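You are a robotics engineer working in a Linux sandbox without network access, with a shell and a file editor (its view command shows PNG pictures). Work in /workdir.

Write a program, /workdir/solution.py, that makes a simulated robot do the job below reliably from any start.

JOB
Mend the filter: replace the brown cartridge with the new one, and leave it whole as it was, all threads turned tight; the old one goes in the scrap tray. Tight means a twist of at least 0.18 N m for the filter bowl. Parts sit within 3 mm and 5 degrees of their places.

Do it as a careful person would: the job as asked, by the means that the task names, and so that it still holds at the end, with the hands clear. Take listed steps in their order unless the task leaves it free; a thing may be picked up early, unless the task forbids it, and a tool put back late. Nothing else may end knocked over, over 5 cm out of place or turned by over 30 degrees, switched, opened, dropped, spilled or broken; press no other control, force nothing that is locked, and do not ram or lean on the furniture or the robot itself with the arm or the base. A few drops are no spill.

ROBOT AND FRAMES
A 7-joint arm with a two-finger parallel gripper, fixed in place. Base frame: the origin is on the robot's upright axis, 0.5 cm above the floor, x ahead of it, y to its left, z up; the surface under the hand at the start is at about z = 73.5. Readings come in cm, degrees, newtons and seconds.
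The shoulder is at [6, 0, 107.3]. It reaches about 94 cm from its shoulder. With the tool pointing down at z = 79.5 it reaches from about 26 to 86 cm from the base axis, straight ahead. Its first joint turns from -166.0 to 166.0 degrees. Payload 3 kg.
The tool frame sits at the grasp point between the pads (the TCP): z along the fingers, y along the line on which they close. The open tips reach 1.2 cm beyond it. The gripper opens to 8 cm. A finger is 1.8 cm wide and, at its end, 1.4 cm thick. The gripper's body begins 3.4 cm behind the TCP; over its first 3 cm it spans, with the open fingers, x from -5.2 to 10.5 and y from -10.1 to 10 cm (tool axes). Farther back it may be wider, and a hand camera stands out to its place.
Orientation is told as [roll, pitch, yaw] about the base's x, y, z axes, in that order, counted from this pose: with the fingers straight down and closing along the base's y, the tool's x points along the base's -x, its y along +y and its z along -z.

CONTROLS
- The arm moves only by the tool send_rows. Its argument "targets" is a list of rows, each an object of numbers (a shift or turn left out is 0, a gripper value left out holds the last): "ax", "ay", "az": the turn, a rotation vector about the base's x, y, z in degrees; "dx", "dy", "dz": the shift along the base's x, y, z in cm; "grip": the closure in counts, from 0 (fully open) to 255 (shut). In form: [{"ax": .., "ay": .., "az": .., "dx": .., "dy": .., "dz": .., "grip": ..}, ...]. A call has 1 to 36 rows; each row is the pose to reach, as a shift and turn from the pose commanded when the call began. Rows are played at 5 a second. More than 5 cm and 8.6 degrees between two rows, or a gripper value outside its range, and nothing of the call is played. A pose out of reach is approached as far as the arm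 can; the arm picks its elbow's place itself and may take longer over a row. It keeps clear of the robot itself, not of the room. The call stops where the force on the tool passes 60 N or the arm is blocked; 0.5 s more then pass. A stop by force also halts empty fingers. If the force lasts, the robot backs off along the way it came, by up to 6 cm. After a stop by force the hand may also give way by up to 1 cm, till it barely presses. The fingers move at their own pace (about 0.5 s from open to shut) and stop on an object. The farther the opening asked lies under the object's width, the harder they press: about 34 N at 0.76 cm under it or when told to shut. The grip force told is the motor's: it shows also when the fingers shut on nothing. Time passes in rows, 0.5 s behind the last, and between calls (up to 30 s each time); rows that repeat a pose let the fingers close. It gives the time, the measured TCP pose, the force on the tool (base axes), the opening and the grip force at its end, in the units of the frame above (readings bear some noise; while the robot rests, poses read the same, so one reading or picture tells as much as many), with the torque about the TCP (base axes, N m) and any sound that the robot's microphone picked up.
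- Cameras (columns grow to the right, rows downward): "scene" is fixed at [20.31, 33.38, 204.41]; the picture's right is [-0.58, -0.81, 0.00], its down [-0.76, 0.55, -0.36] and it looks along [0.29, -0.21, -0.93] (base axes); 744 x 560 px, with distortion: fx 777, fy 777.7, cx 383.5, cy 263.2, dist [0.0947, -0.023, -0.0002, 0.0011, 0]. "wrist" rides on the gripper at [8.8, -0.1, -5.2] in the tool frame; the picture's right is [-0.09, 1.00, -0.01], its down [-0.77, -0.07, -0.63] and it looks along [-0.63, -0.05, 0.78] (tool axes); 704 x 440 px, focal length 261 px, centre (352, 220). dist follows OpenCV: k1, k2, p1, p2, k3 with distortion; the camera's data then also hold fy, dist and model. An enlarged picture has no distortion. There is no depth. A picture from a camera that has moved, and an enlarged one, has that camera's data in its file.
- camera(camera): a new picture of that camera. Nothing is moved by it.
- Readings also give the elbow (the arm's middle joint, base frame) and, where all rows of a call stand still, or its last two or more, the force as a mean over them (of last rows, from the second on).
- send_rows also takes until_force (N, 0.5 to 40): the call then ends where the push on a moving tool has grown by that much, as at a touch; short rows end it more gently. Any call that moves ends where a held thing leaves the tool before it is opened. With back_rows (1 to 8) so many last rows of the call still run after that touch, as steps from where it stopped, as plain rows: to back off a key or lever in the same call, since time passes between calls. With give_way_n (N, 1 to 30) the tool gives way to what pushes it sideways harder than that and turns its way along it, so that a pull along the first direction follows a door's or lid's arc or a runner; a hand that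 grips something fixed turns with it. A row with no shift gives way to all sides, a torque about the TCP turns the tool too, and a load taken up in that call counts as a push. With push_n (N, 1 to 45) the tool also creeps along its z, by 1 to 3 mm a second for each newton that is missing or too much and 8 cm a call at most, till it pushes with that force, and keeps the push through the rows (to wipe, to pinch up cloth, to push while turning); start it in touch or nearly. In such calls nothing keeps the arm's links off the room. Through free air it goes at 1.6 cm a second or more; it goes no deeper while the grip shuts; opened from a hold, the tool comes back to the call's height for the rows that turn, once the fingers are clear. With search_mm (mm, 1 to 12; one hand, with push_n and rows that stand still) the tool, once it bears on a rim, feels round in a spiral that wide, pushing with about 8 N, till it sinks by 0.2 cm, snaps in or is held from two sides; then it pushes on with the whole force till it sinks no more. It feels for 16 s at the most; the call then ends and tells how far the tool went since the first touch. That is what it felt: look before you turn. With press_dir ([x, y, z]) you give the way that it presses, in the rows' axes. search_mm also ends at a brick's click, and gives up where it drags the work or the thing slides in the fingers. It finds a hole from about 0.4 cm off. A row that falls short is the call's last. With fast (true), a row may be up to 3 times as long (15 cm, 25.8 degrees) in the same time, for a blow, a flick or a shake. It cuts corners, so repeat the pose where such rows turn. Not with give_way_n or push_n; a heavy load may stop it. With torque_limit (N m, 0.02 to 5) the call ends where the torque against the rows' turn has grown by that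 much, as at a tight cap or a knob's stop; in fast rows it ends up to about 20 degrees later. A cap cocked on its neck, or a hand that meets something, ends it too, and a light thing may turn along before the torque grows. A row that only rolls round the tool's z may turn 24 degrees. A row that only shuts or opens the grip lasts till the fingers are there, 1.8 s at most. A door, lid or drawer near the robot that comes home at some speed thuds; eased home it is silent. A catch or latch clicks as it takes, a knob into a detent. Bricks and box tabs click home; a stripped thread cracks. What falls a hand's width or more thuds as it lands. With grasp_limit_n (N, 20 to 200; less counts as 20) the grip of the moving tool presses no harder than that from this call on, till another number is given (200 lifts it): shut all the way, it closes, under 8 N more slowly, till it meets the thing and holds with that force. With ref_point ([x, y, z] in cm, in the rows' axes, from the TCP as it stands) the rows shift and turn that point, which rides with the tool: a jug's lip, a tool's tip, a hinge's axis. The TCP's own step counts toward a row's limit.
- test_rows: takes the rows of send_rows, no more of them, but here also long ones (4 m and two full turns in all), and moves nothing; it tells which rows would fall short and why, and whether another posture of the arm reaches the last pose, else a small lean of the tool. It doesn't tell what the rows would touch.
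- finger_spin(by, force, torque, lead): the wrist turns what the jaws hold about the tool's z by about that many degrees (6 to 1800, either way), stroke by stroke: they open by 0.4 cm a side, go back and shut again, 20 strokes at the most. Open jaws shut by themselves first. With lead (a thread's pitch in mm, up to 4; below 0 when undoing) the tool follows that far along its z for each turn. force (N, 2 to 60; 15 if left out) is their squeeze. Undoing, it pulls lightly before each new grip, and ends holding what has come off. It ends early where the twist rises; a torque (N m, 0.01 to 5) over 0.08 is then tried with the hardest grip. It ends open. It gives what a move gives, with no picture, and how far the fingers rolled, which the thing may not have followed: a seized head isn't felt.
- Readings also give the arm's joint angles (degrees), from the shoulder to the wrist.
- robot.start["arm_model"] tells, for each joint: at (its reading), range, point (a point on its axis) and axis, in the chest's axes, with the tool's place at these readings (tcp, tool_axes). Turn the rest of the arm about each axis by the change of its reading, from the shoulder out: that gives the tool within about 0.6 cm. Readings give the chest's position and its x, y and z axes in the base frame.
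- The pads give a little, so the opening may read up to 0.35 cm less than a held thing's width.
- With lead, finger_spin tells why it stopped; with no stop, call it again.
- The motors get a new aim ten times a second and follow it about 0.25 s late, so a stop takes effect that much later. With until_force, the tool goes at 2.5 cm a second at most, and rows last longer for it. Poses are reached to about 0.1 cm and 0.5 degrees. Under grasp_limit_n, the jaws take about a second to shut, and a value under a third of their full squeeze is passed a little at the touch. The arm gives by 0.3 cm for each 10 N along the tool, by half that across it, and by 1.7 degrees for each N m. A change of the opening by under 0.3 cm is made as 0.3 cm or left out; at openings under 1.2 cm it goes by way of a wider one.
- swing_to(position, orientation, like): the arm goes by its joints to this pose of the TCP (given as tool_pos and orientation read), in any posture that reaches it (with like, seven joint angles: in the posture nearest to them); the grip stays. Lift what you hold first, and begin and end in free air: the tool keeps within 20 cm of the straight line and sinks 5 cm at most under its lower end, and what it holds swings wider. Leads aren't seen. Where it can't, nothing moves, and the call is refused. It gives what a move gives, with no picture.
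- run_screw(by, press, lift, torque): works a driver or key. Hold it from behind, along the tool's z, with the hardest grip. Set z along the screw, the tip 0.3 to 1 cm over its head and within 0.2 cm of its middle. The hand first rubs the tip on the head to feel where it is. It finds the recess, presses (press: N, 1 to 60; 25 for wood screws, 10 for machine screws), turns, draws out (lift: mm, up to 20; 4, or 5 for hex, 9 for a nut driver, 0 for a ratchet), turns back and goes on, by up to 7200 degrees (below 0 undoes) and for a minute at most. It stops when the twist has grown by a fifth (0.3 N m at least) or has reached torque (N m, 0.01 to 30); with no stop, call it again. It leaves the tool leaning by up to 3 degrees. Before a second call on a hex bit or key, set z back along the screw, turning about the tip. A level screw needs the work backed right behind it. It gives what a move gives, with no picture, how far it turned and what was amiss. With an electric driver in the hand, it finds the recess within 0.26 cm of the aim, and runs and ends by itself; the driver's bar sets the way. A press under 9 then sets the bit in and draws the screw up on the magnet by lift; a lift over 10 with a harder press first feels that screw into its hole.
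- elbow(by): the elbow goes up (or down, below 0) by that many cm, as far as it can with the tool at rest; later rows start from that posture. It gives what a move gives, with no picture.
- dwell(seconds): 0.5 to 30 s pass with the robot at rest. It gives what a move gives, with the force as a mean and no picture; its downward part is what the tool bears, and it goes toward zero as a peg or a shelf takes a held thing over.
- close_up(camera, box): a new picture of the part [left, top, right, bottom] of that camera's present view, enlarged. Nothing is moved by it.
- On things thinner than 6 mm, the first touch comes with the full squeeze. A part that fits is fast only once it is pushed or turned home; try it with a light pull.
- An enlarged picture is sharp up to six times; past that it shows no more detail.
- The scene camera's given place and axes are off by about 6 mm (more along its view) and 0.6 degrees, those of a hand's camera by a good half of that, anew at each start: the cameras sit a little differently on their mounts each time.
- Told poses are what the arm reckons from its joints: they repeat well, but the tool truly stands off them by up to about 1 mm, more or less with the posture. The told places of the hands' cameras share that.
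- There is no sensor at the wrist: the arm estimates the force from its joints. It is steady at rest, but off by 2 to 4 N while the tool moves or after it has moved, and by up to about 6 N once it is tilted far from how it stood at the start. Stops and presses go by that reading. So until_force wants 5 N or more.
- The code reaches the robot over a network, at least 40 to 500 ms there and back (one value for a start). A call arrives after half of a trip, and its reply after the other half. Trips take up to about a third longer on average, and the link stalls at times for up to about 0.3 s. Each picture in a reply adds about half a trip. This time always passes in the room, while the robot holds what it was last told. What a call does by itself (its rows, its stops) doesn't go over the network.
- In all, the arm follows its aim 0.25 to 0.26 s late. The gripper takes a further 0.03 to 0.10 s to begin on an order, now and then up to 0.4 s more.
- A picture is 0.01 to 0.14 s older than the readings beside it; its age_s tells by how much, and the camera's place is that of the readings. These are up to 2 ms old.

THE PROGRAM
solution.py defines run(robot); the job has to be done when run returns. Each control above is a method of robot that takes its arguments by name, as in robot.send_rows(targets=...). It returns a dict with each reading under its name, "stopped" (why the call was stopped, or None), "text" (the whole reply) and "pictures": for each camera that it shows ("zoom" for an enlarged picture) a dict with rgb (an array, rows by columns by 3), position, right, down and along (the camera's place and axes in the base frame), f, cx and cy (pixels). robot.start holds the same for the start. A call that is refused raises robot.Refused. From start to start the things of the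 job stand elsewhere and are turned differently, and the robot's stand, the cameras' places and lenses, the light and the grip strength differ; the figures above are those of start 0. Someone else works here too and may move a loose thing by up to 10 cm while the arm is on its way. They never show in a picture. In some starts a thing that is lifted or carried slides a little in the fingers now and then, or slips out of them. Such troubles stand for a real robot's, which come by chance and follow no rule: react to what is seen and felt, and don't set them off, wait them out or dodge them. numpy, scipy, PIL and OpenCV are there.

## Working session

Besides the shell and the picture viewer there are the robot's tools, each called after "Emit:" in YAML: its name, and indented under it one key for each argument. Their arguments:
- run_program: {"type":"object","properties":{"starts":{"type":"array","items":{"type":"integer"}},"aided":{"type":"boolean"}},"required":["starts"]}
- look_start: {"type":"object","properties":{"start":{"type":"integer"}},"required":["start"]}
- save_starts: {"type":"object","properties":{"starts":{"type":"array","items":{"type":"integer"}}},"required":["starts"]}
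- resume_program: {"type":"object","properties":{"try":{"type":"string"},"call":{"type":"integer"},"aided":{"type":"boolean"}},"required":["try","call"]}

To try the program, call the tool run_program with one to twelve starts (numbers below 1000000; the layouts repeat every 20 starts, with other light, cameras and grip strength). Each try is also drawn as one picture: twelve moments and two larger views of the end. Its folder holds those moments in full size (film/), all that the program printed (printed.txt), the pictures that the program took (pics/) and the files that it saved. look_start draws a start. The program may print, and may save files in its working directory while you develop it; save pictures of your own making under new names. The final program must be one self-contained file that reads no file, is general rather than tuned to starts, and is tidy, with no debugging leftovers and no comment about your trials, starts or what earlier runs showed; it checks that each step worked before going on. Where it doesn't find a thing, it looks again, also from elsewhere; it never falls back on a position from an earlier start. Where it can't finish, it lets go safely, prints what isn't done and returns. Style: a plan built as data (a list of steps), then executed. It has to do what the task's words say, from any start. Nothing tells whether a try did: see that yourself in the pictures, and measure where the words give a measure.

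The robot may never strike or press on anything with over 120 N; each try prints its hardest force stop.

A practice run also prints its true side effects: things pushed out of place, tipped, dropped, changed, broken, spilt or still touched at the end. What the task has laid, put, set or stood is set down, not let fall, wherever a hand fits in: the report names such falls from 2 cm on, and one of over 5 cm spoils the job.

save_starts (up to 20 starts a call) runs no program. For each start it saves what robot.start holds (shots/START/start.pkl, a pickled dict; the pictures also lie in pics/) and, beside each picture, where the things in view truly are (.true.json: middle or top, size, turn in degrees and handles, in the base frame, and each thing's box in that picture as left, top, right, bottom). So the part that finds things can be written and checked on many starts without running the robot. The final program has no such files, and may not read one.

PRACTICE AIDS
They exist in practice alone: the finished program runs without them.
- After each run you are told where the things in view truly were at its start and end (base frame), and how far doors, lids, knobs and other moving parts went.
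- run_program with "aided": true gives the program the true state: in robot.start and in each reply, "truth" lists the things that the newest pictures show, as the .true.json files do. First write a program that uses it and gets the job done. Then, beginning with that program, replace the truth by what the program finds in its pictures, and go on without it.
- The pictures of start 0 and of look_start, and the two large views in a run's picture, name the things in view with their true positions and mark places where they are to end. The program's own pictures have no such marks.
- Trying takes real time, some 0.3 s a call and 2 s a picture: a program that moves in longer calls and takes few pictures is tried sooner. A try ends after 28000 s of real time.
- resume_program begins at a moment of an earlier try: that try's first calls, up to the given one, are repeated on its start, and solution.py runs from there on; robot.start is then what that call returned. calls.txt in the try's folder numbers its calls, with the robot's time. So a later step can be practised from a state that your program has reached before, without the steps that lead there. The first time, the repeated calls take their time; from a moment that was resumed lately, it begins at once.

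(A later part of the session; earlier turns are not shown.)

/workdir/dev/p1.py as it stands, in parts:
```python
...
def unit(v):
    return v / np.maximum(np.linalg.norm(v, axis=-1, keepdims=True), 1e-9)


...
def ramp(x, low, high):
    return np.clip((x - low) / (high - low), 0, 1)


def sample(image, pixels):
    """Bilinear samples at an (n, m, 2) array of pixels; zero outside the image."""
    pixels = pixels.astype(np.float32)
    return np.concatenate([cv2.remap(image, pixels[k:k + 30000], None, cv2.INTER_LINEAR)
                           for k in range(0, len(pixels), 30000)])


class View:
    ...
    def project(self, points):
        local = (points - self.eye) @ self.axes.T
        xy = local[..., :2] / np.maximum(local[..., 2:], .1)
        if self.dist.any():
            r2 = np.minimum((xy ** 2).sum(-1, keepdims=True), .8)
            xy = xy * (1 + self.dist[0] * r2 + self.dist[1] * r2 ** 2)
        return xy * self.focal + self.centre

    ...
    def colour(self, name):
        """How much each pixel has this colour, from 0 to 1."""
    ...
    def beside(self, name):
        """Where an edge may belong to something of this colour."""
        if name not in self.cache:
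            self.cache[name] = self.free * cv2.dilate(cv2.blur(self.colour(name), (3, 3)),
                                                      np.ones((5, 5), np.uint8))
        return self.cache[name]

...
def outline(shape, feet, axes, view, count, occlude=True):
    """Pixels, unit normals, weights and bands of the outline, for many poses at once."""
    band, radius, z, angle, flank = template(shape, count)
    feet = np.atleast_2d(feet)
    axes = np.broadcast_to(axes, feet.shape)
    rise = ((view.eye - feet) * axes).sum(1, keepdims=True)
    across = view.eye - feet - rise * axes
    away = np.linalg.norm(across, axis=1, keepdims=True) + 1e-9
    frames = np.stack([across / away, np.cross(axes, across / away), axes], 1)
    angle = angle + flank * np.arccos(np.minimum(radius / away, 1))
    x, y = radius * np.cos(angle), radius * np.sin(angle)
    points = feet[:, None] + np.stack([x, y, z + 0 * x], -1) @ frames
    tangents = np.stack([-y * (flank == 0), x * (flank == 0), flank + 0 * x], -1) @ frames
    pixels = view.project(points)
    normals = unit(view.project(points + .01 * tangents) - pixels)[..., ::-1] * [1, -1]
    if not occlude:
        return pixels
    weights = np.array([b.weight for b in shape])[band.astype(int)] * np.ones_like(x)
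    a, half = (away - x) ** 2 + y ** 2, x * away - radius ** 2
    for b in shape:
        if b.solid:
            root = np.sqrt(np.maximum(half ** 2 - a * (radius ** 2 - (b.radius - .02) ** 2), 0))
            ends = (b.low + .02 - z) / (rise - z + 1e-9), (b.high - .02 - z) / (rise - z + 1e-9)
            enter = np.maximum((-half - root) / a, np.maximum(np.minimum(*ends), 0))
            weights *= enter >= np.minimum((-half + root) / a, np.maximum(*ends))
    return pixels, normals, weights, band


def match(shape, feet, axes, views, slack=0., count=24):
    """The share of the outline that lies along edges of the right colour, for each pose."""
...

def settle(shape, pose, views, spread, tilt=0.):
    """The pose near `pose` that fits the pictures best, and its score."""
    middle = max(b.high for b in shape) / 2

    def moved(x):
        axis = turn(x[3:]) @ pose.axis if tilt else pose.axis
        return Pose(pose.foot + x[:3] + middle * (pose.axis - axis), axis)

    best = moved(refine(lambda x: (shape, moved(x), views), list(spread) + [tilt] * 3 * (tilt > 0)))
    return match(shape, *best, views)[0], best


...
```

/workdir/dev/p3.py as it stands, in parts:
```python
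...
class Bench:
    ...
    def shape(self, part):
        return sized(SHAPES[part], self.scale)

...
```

View /workdir/pics/t.png

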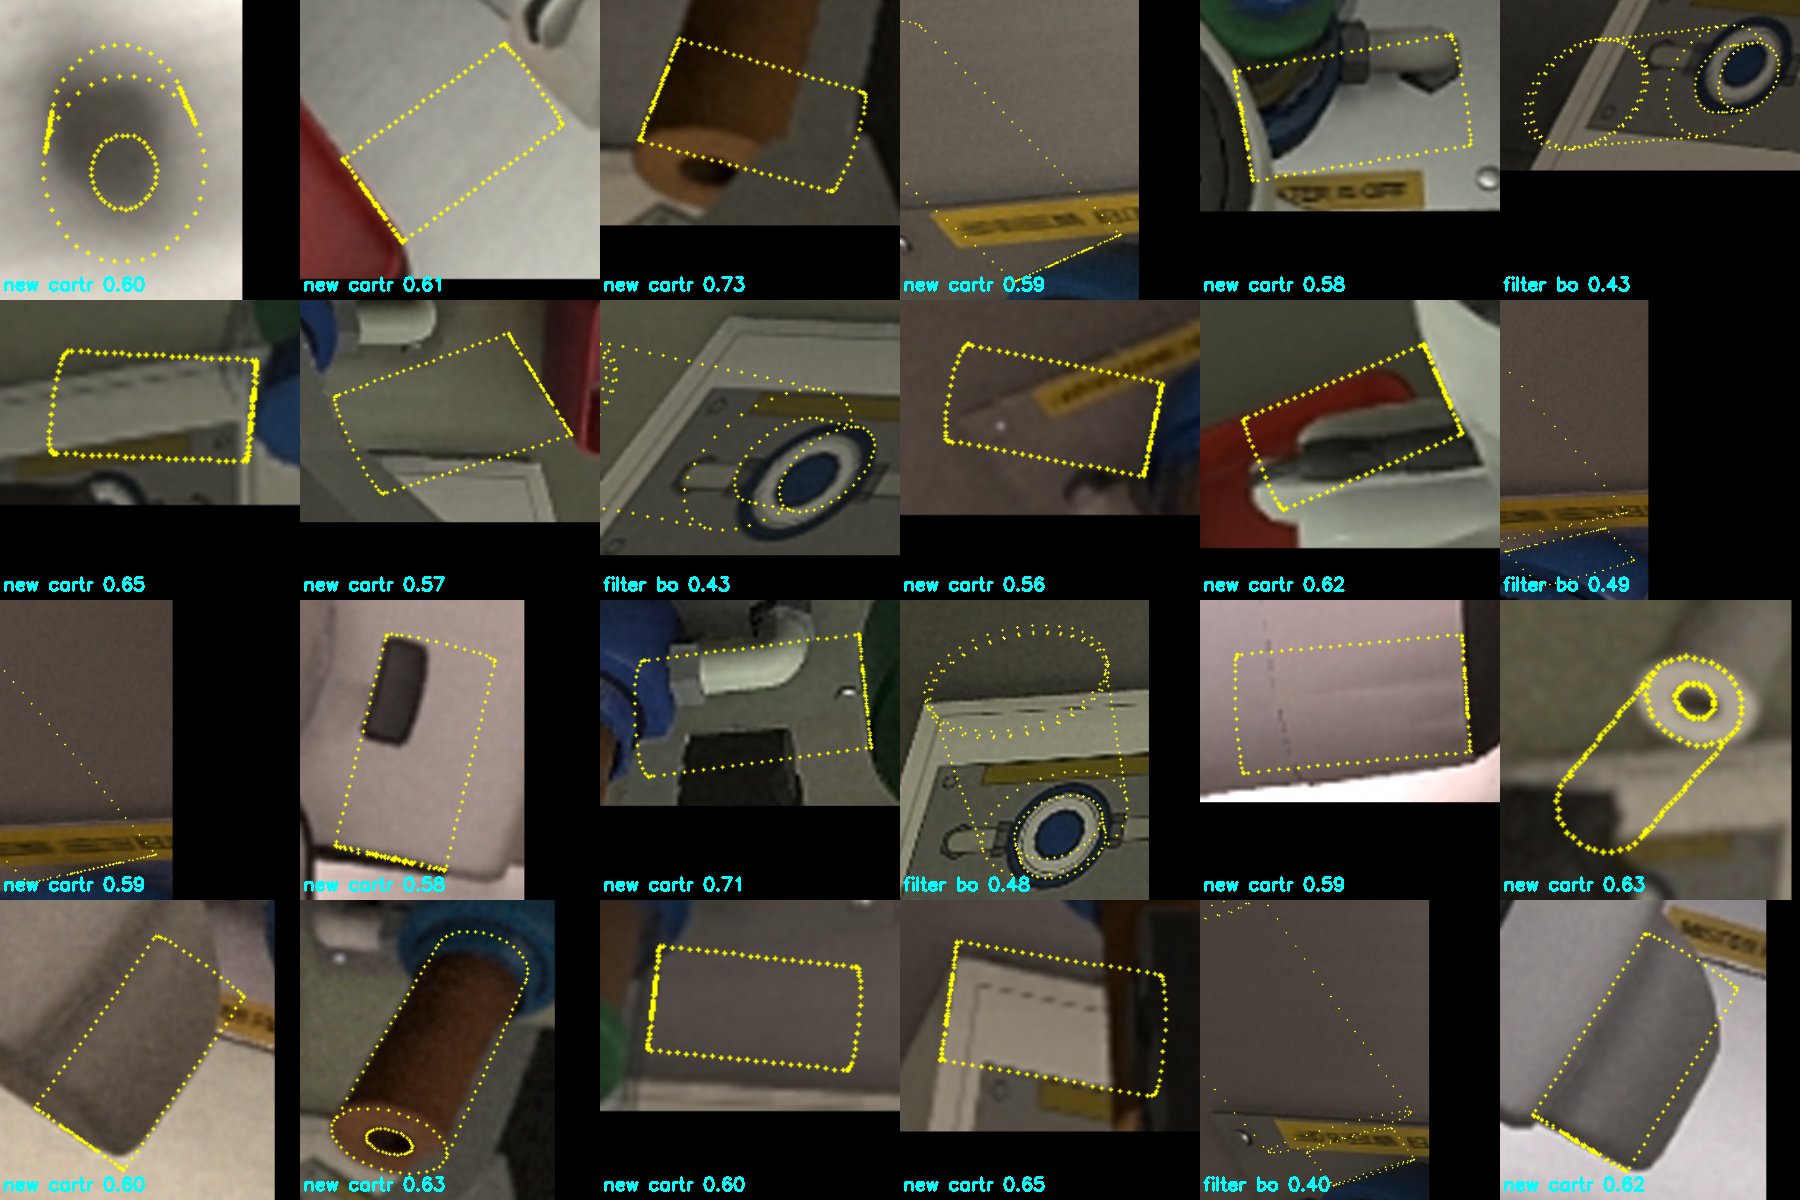

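```bash
cd /workdir/dev && python3 - <<'EOF'
s=open('p1.py').read()
s=s.replace('''    tangents = np.stack([-y * (flank == 0), x * (flank == 0), flank + 0 * x], -1) @ frames
    pixels = view.project(points)
    normals = unit(view.project(points + .01 * tangents) - pixels)[..., ::-1] * [1, -1]
    if not occlude:
        return pixels
    weights = np.array([b.weight for b in shape])[band.astype(int)] * np.ones_like(x)
''','''    pixels = view.project(points)
    if not occlude:
        return pixels
    tangents = unit(np.stack([-y * (flank == 0), x * (flank == 0), flank + 0 * x], -1)) @ frames
    normals = unit(view.project(points + .01 * tangents) - pixels)[..., ::-1] * [1, -1]
    foreshortening = 1 - (tangents * unit(points - view.eye)).sum(-1) ** 2
    edge_on = np.where(flank == 0, ramp(abs(rise - z) / away, -.1, .3), 1)
    weights = np.array([b.weight for b in shape])[band.astype(int)] * foreshortening * edge_on
''')
s=s.replace('''    return match(shape, *best, views)[0], best
''','''    filled = max(filling(shape[0], best, view) for view in views)
    return match(shape, *best, views)[0] * ramp(filled, -.2, .7), best
''')
s=s.replace('''def settle(''','''def filling(band, pose, view):
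    """How much of the inside of a band's outline has the band's colour."""
    rim = outline((band,), *pose, view, 12, False)[0]
    inside = rim.mean(0) + (rim - rim.mean(0)) * np.array([.3, .6, .8])[:, None, None]
    return sample(view.beside(band.colour), inside).sum() / (sample(view.free, inside).sum() + 1)


def settle(''')
open('p1.py','w').write(s)
EOF
rm ../runs/*/cal.pkl; (OMP_NUM_THREADS=1 python3 t7.py | tail -n +2 | cut -c1-120); OMP_NUM_THREADS=1 timeout 450 python3 t9.py
```

```text
held_bowl              n18 score [0.36 0.51] mean [ 0.04  0.02 -0.09 -0.27 -0.07] std [0.09 0.04 0.09 0.5  0.3 ]
after filter bowl      n18 score [0.55 0.61] mean [-0.   -0.01  0.01  0.03  0.03] std [0.06 0.05 0.07 0.11 0.15]
far cartridge cover    n35 score [0.62 0.73] mean [-0.04 -0.02  0.01  0.01 -0.01] std [0.06 0.06 0.09 0.17 0.19]
near cartridge cover   n35 score [0.72 0.8 ] mean [-0.   -0.03 -0.03 -0.02  0.05] std [0.04 0.05 0.06 0.23 0.2 ]
held_cover             n18 score [0.51 0.6 ] mean [ 0.02 -0.02 -0.08 -3.14 -0.41] std [0.05 0.05 0.09 0.73 1.12]
after cartridge cover  n18 score [0.64 0.75] mean [-0.02 -0.01 -0.04 -0.04 -0.04] std [0.06 0.05 0.09 0.12 0.16]
far brown cartridge    n18 score [0.69 0.77] mean [-0.05 -0.02  0.06  0.1   0.02] std [0.06 0.06 0.06 0.13 0.14]
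near brown cartridge   n18 score [0.5  0.71] mean [-0.02 -0.03  0.01 -0.04  0.06] std [0.05 0.06 0.06 0.15 0.2 ]
held_old_wide          n17 score [0.66 0.83] mean [-0.21 -0.01  0.03 -0.71  0.13] std [0.05 0.05 0.07 0.62 0.48]
after brown cartridge  n17 score [0.55 0.69] mean [-0.07 -0.02  0.01 -0.02  0.05] std [0.06 0.05 0.05 0.11 0.14]
far new cartridge      n18 score [0.64 0.83] mean [-0.05  0.01  0.03  0.07  0.15] std [0.04 0.07 0.07 0.11 0.16]
near new cartridge     n18 score [0.7 0.8] mean [ 0.02 -0.02 -0.05 -0.02 -0.09] std [0.05 0.06 0.06 0.24 0.18]
held_new               n16 score [0.63 0.75] mean [-0.12 -0.02 -0.02 -0.8   0.08] std [0.08 0.05 0.06 0.71 0.51]
seated_new             n16 score [0.68 0.87] mean [-0.11 -0.   -0.01  1.1   0.21] std [0.06 0.06 0.06 0.51 0.23]
held_cover2            n15 score [0.47 0.59] mean [ 0.02 -0.03 -0.1  -2.99  0.03] std [0.04 0.04 0.06 0.95 1.32]
seated_cover           n15 score [0.69 0.74] mean [-0.06 -0.02  0.04  0.77  0.57] std [0.05 0.05 0.06 1.06 0.76]
far filter bowl        n15 score [0.56 0.62] mean [-0.01 -0.01 -0.   -0.08  0.03] std [0.05 0.05 0.08 0.16 0.15]
near filter bowl       n15 score [0.56 0.62] mean [ 0.02 -0.03 -0.04  0.13 -0.  ] std [0.05 0.05 0.07 0.14 0.14]
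held_bowl2             n14 score [0.39 0.51] mean [ 0.03  0.01 -0.09 -0.41  0.14] std [0.07 0.04 0.09 0.68 0.37]
end                    n14 score [0.45 0.64] mean [-0.    0.01 -0.06  0.3  -0.1 ] std [0.06 0.07 0.07 0.48 0.73]
('new cartridge', 'true') [-0.62  0.68  0.77  0.8   0.8   0.81  0.83  0.84  0.84  0.86  0.86  0.86  0.87  0.87  0.88  0.88  0.88  0.88  0.91  0.91  0.91  0.92  0.94  0.95]
('new cartridge', 'false') [0.44 0.44 0.48 0.5  0.5  0.51 0.53 0.53 0.53 0.55 0.57 0.58 0.59 0.6  0.61 0.61 0.61 0.61 0.62 0.62 0.62 0.63 0.64 0.65 0.65 0.66 0.67 0.68 0.68 0.69 0.69 0.7  0.73 0.73 0.76 0.82]
('filter bowl', 'true') [0.68 0.7  0.7  0.74 0.77 0.78 0.79]
('filter bowl', 'false') [0.25 0.26 0.26 0.26 0.27 0.28 0.29 0.31 0.32 0.33 0.35 0.36 0.37 0.38 0.41 0.42 0.47 0.51]
('cartridge cover', 'true') [0.67 0.73 0.75 0.75 0.75 0.76 0.76 0.76]
('cartridge cover', 'false') [0.   0.   0.   0.   0.   0.   0.   0.   0.   0.   0.   0.   0.   0.   0.   0.   0.   0.43]
('brown cartridge', 'true') [0.55 0.67 0.68 0.7  0.71 0.72 0.73 0.74 0.75]
('brown cartridge', 'false') [0.02 0.07 0.07 0.09 0.09 0.1  0.11 0.12 0.15]
[1.   7.92]
```

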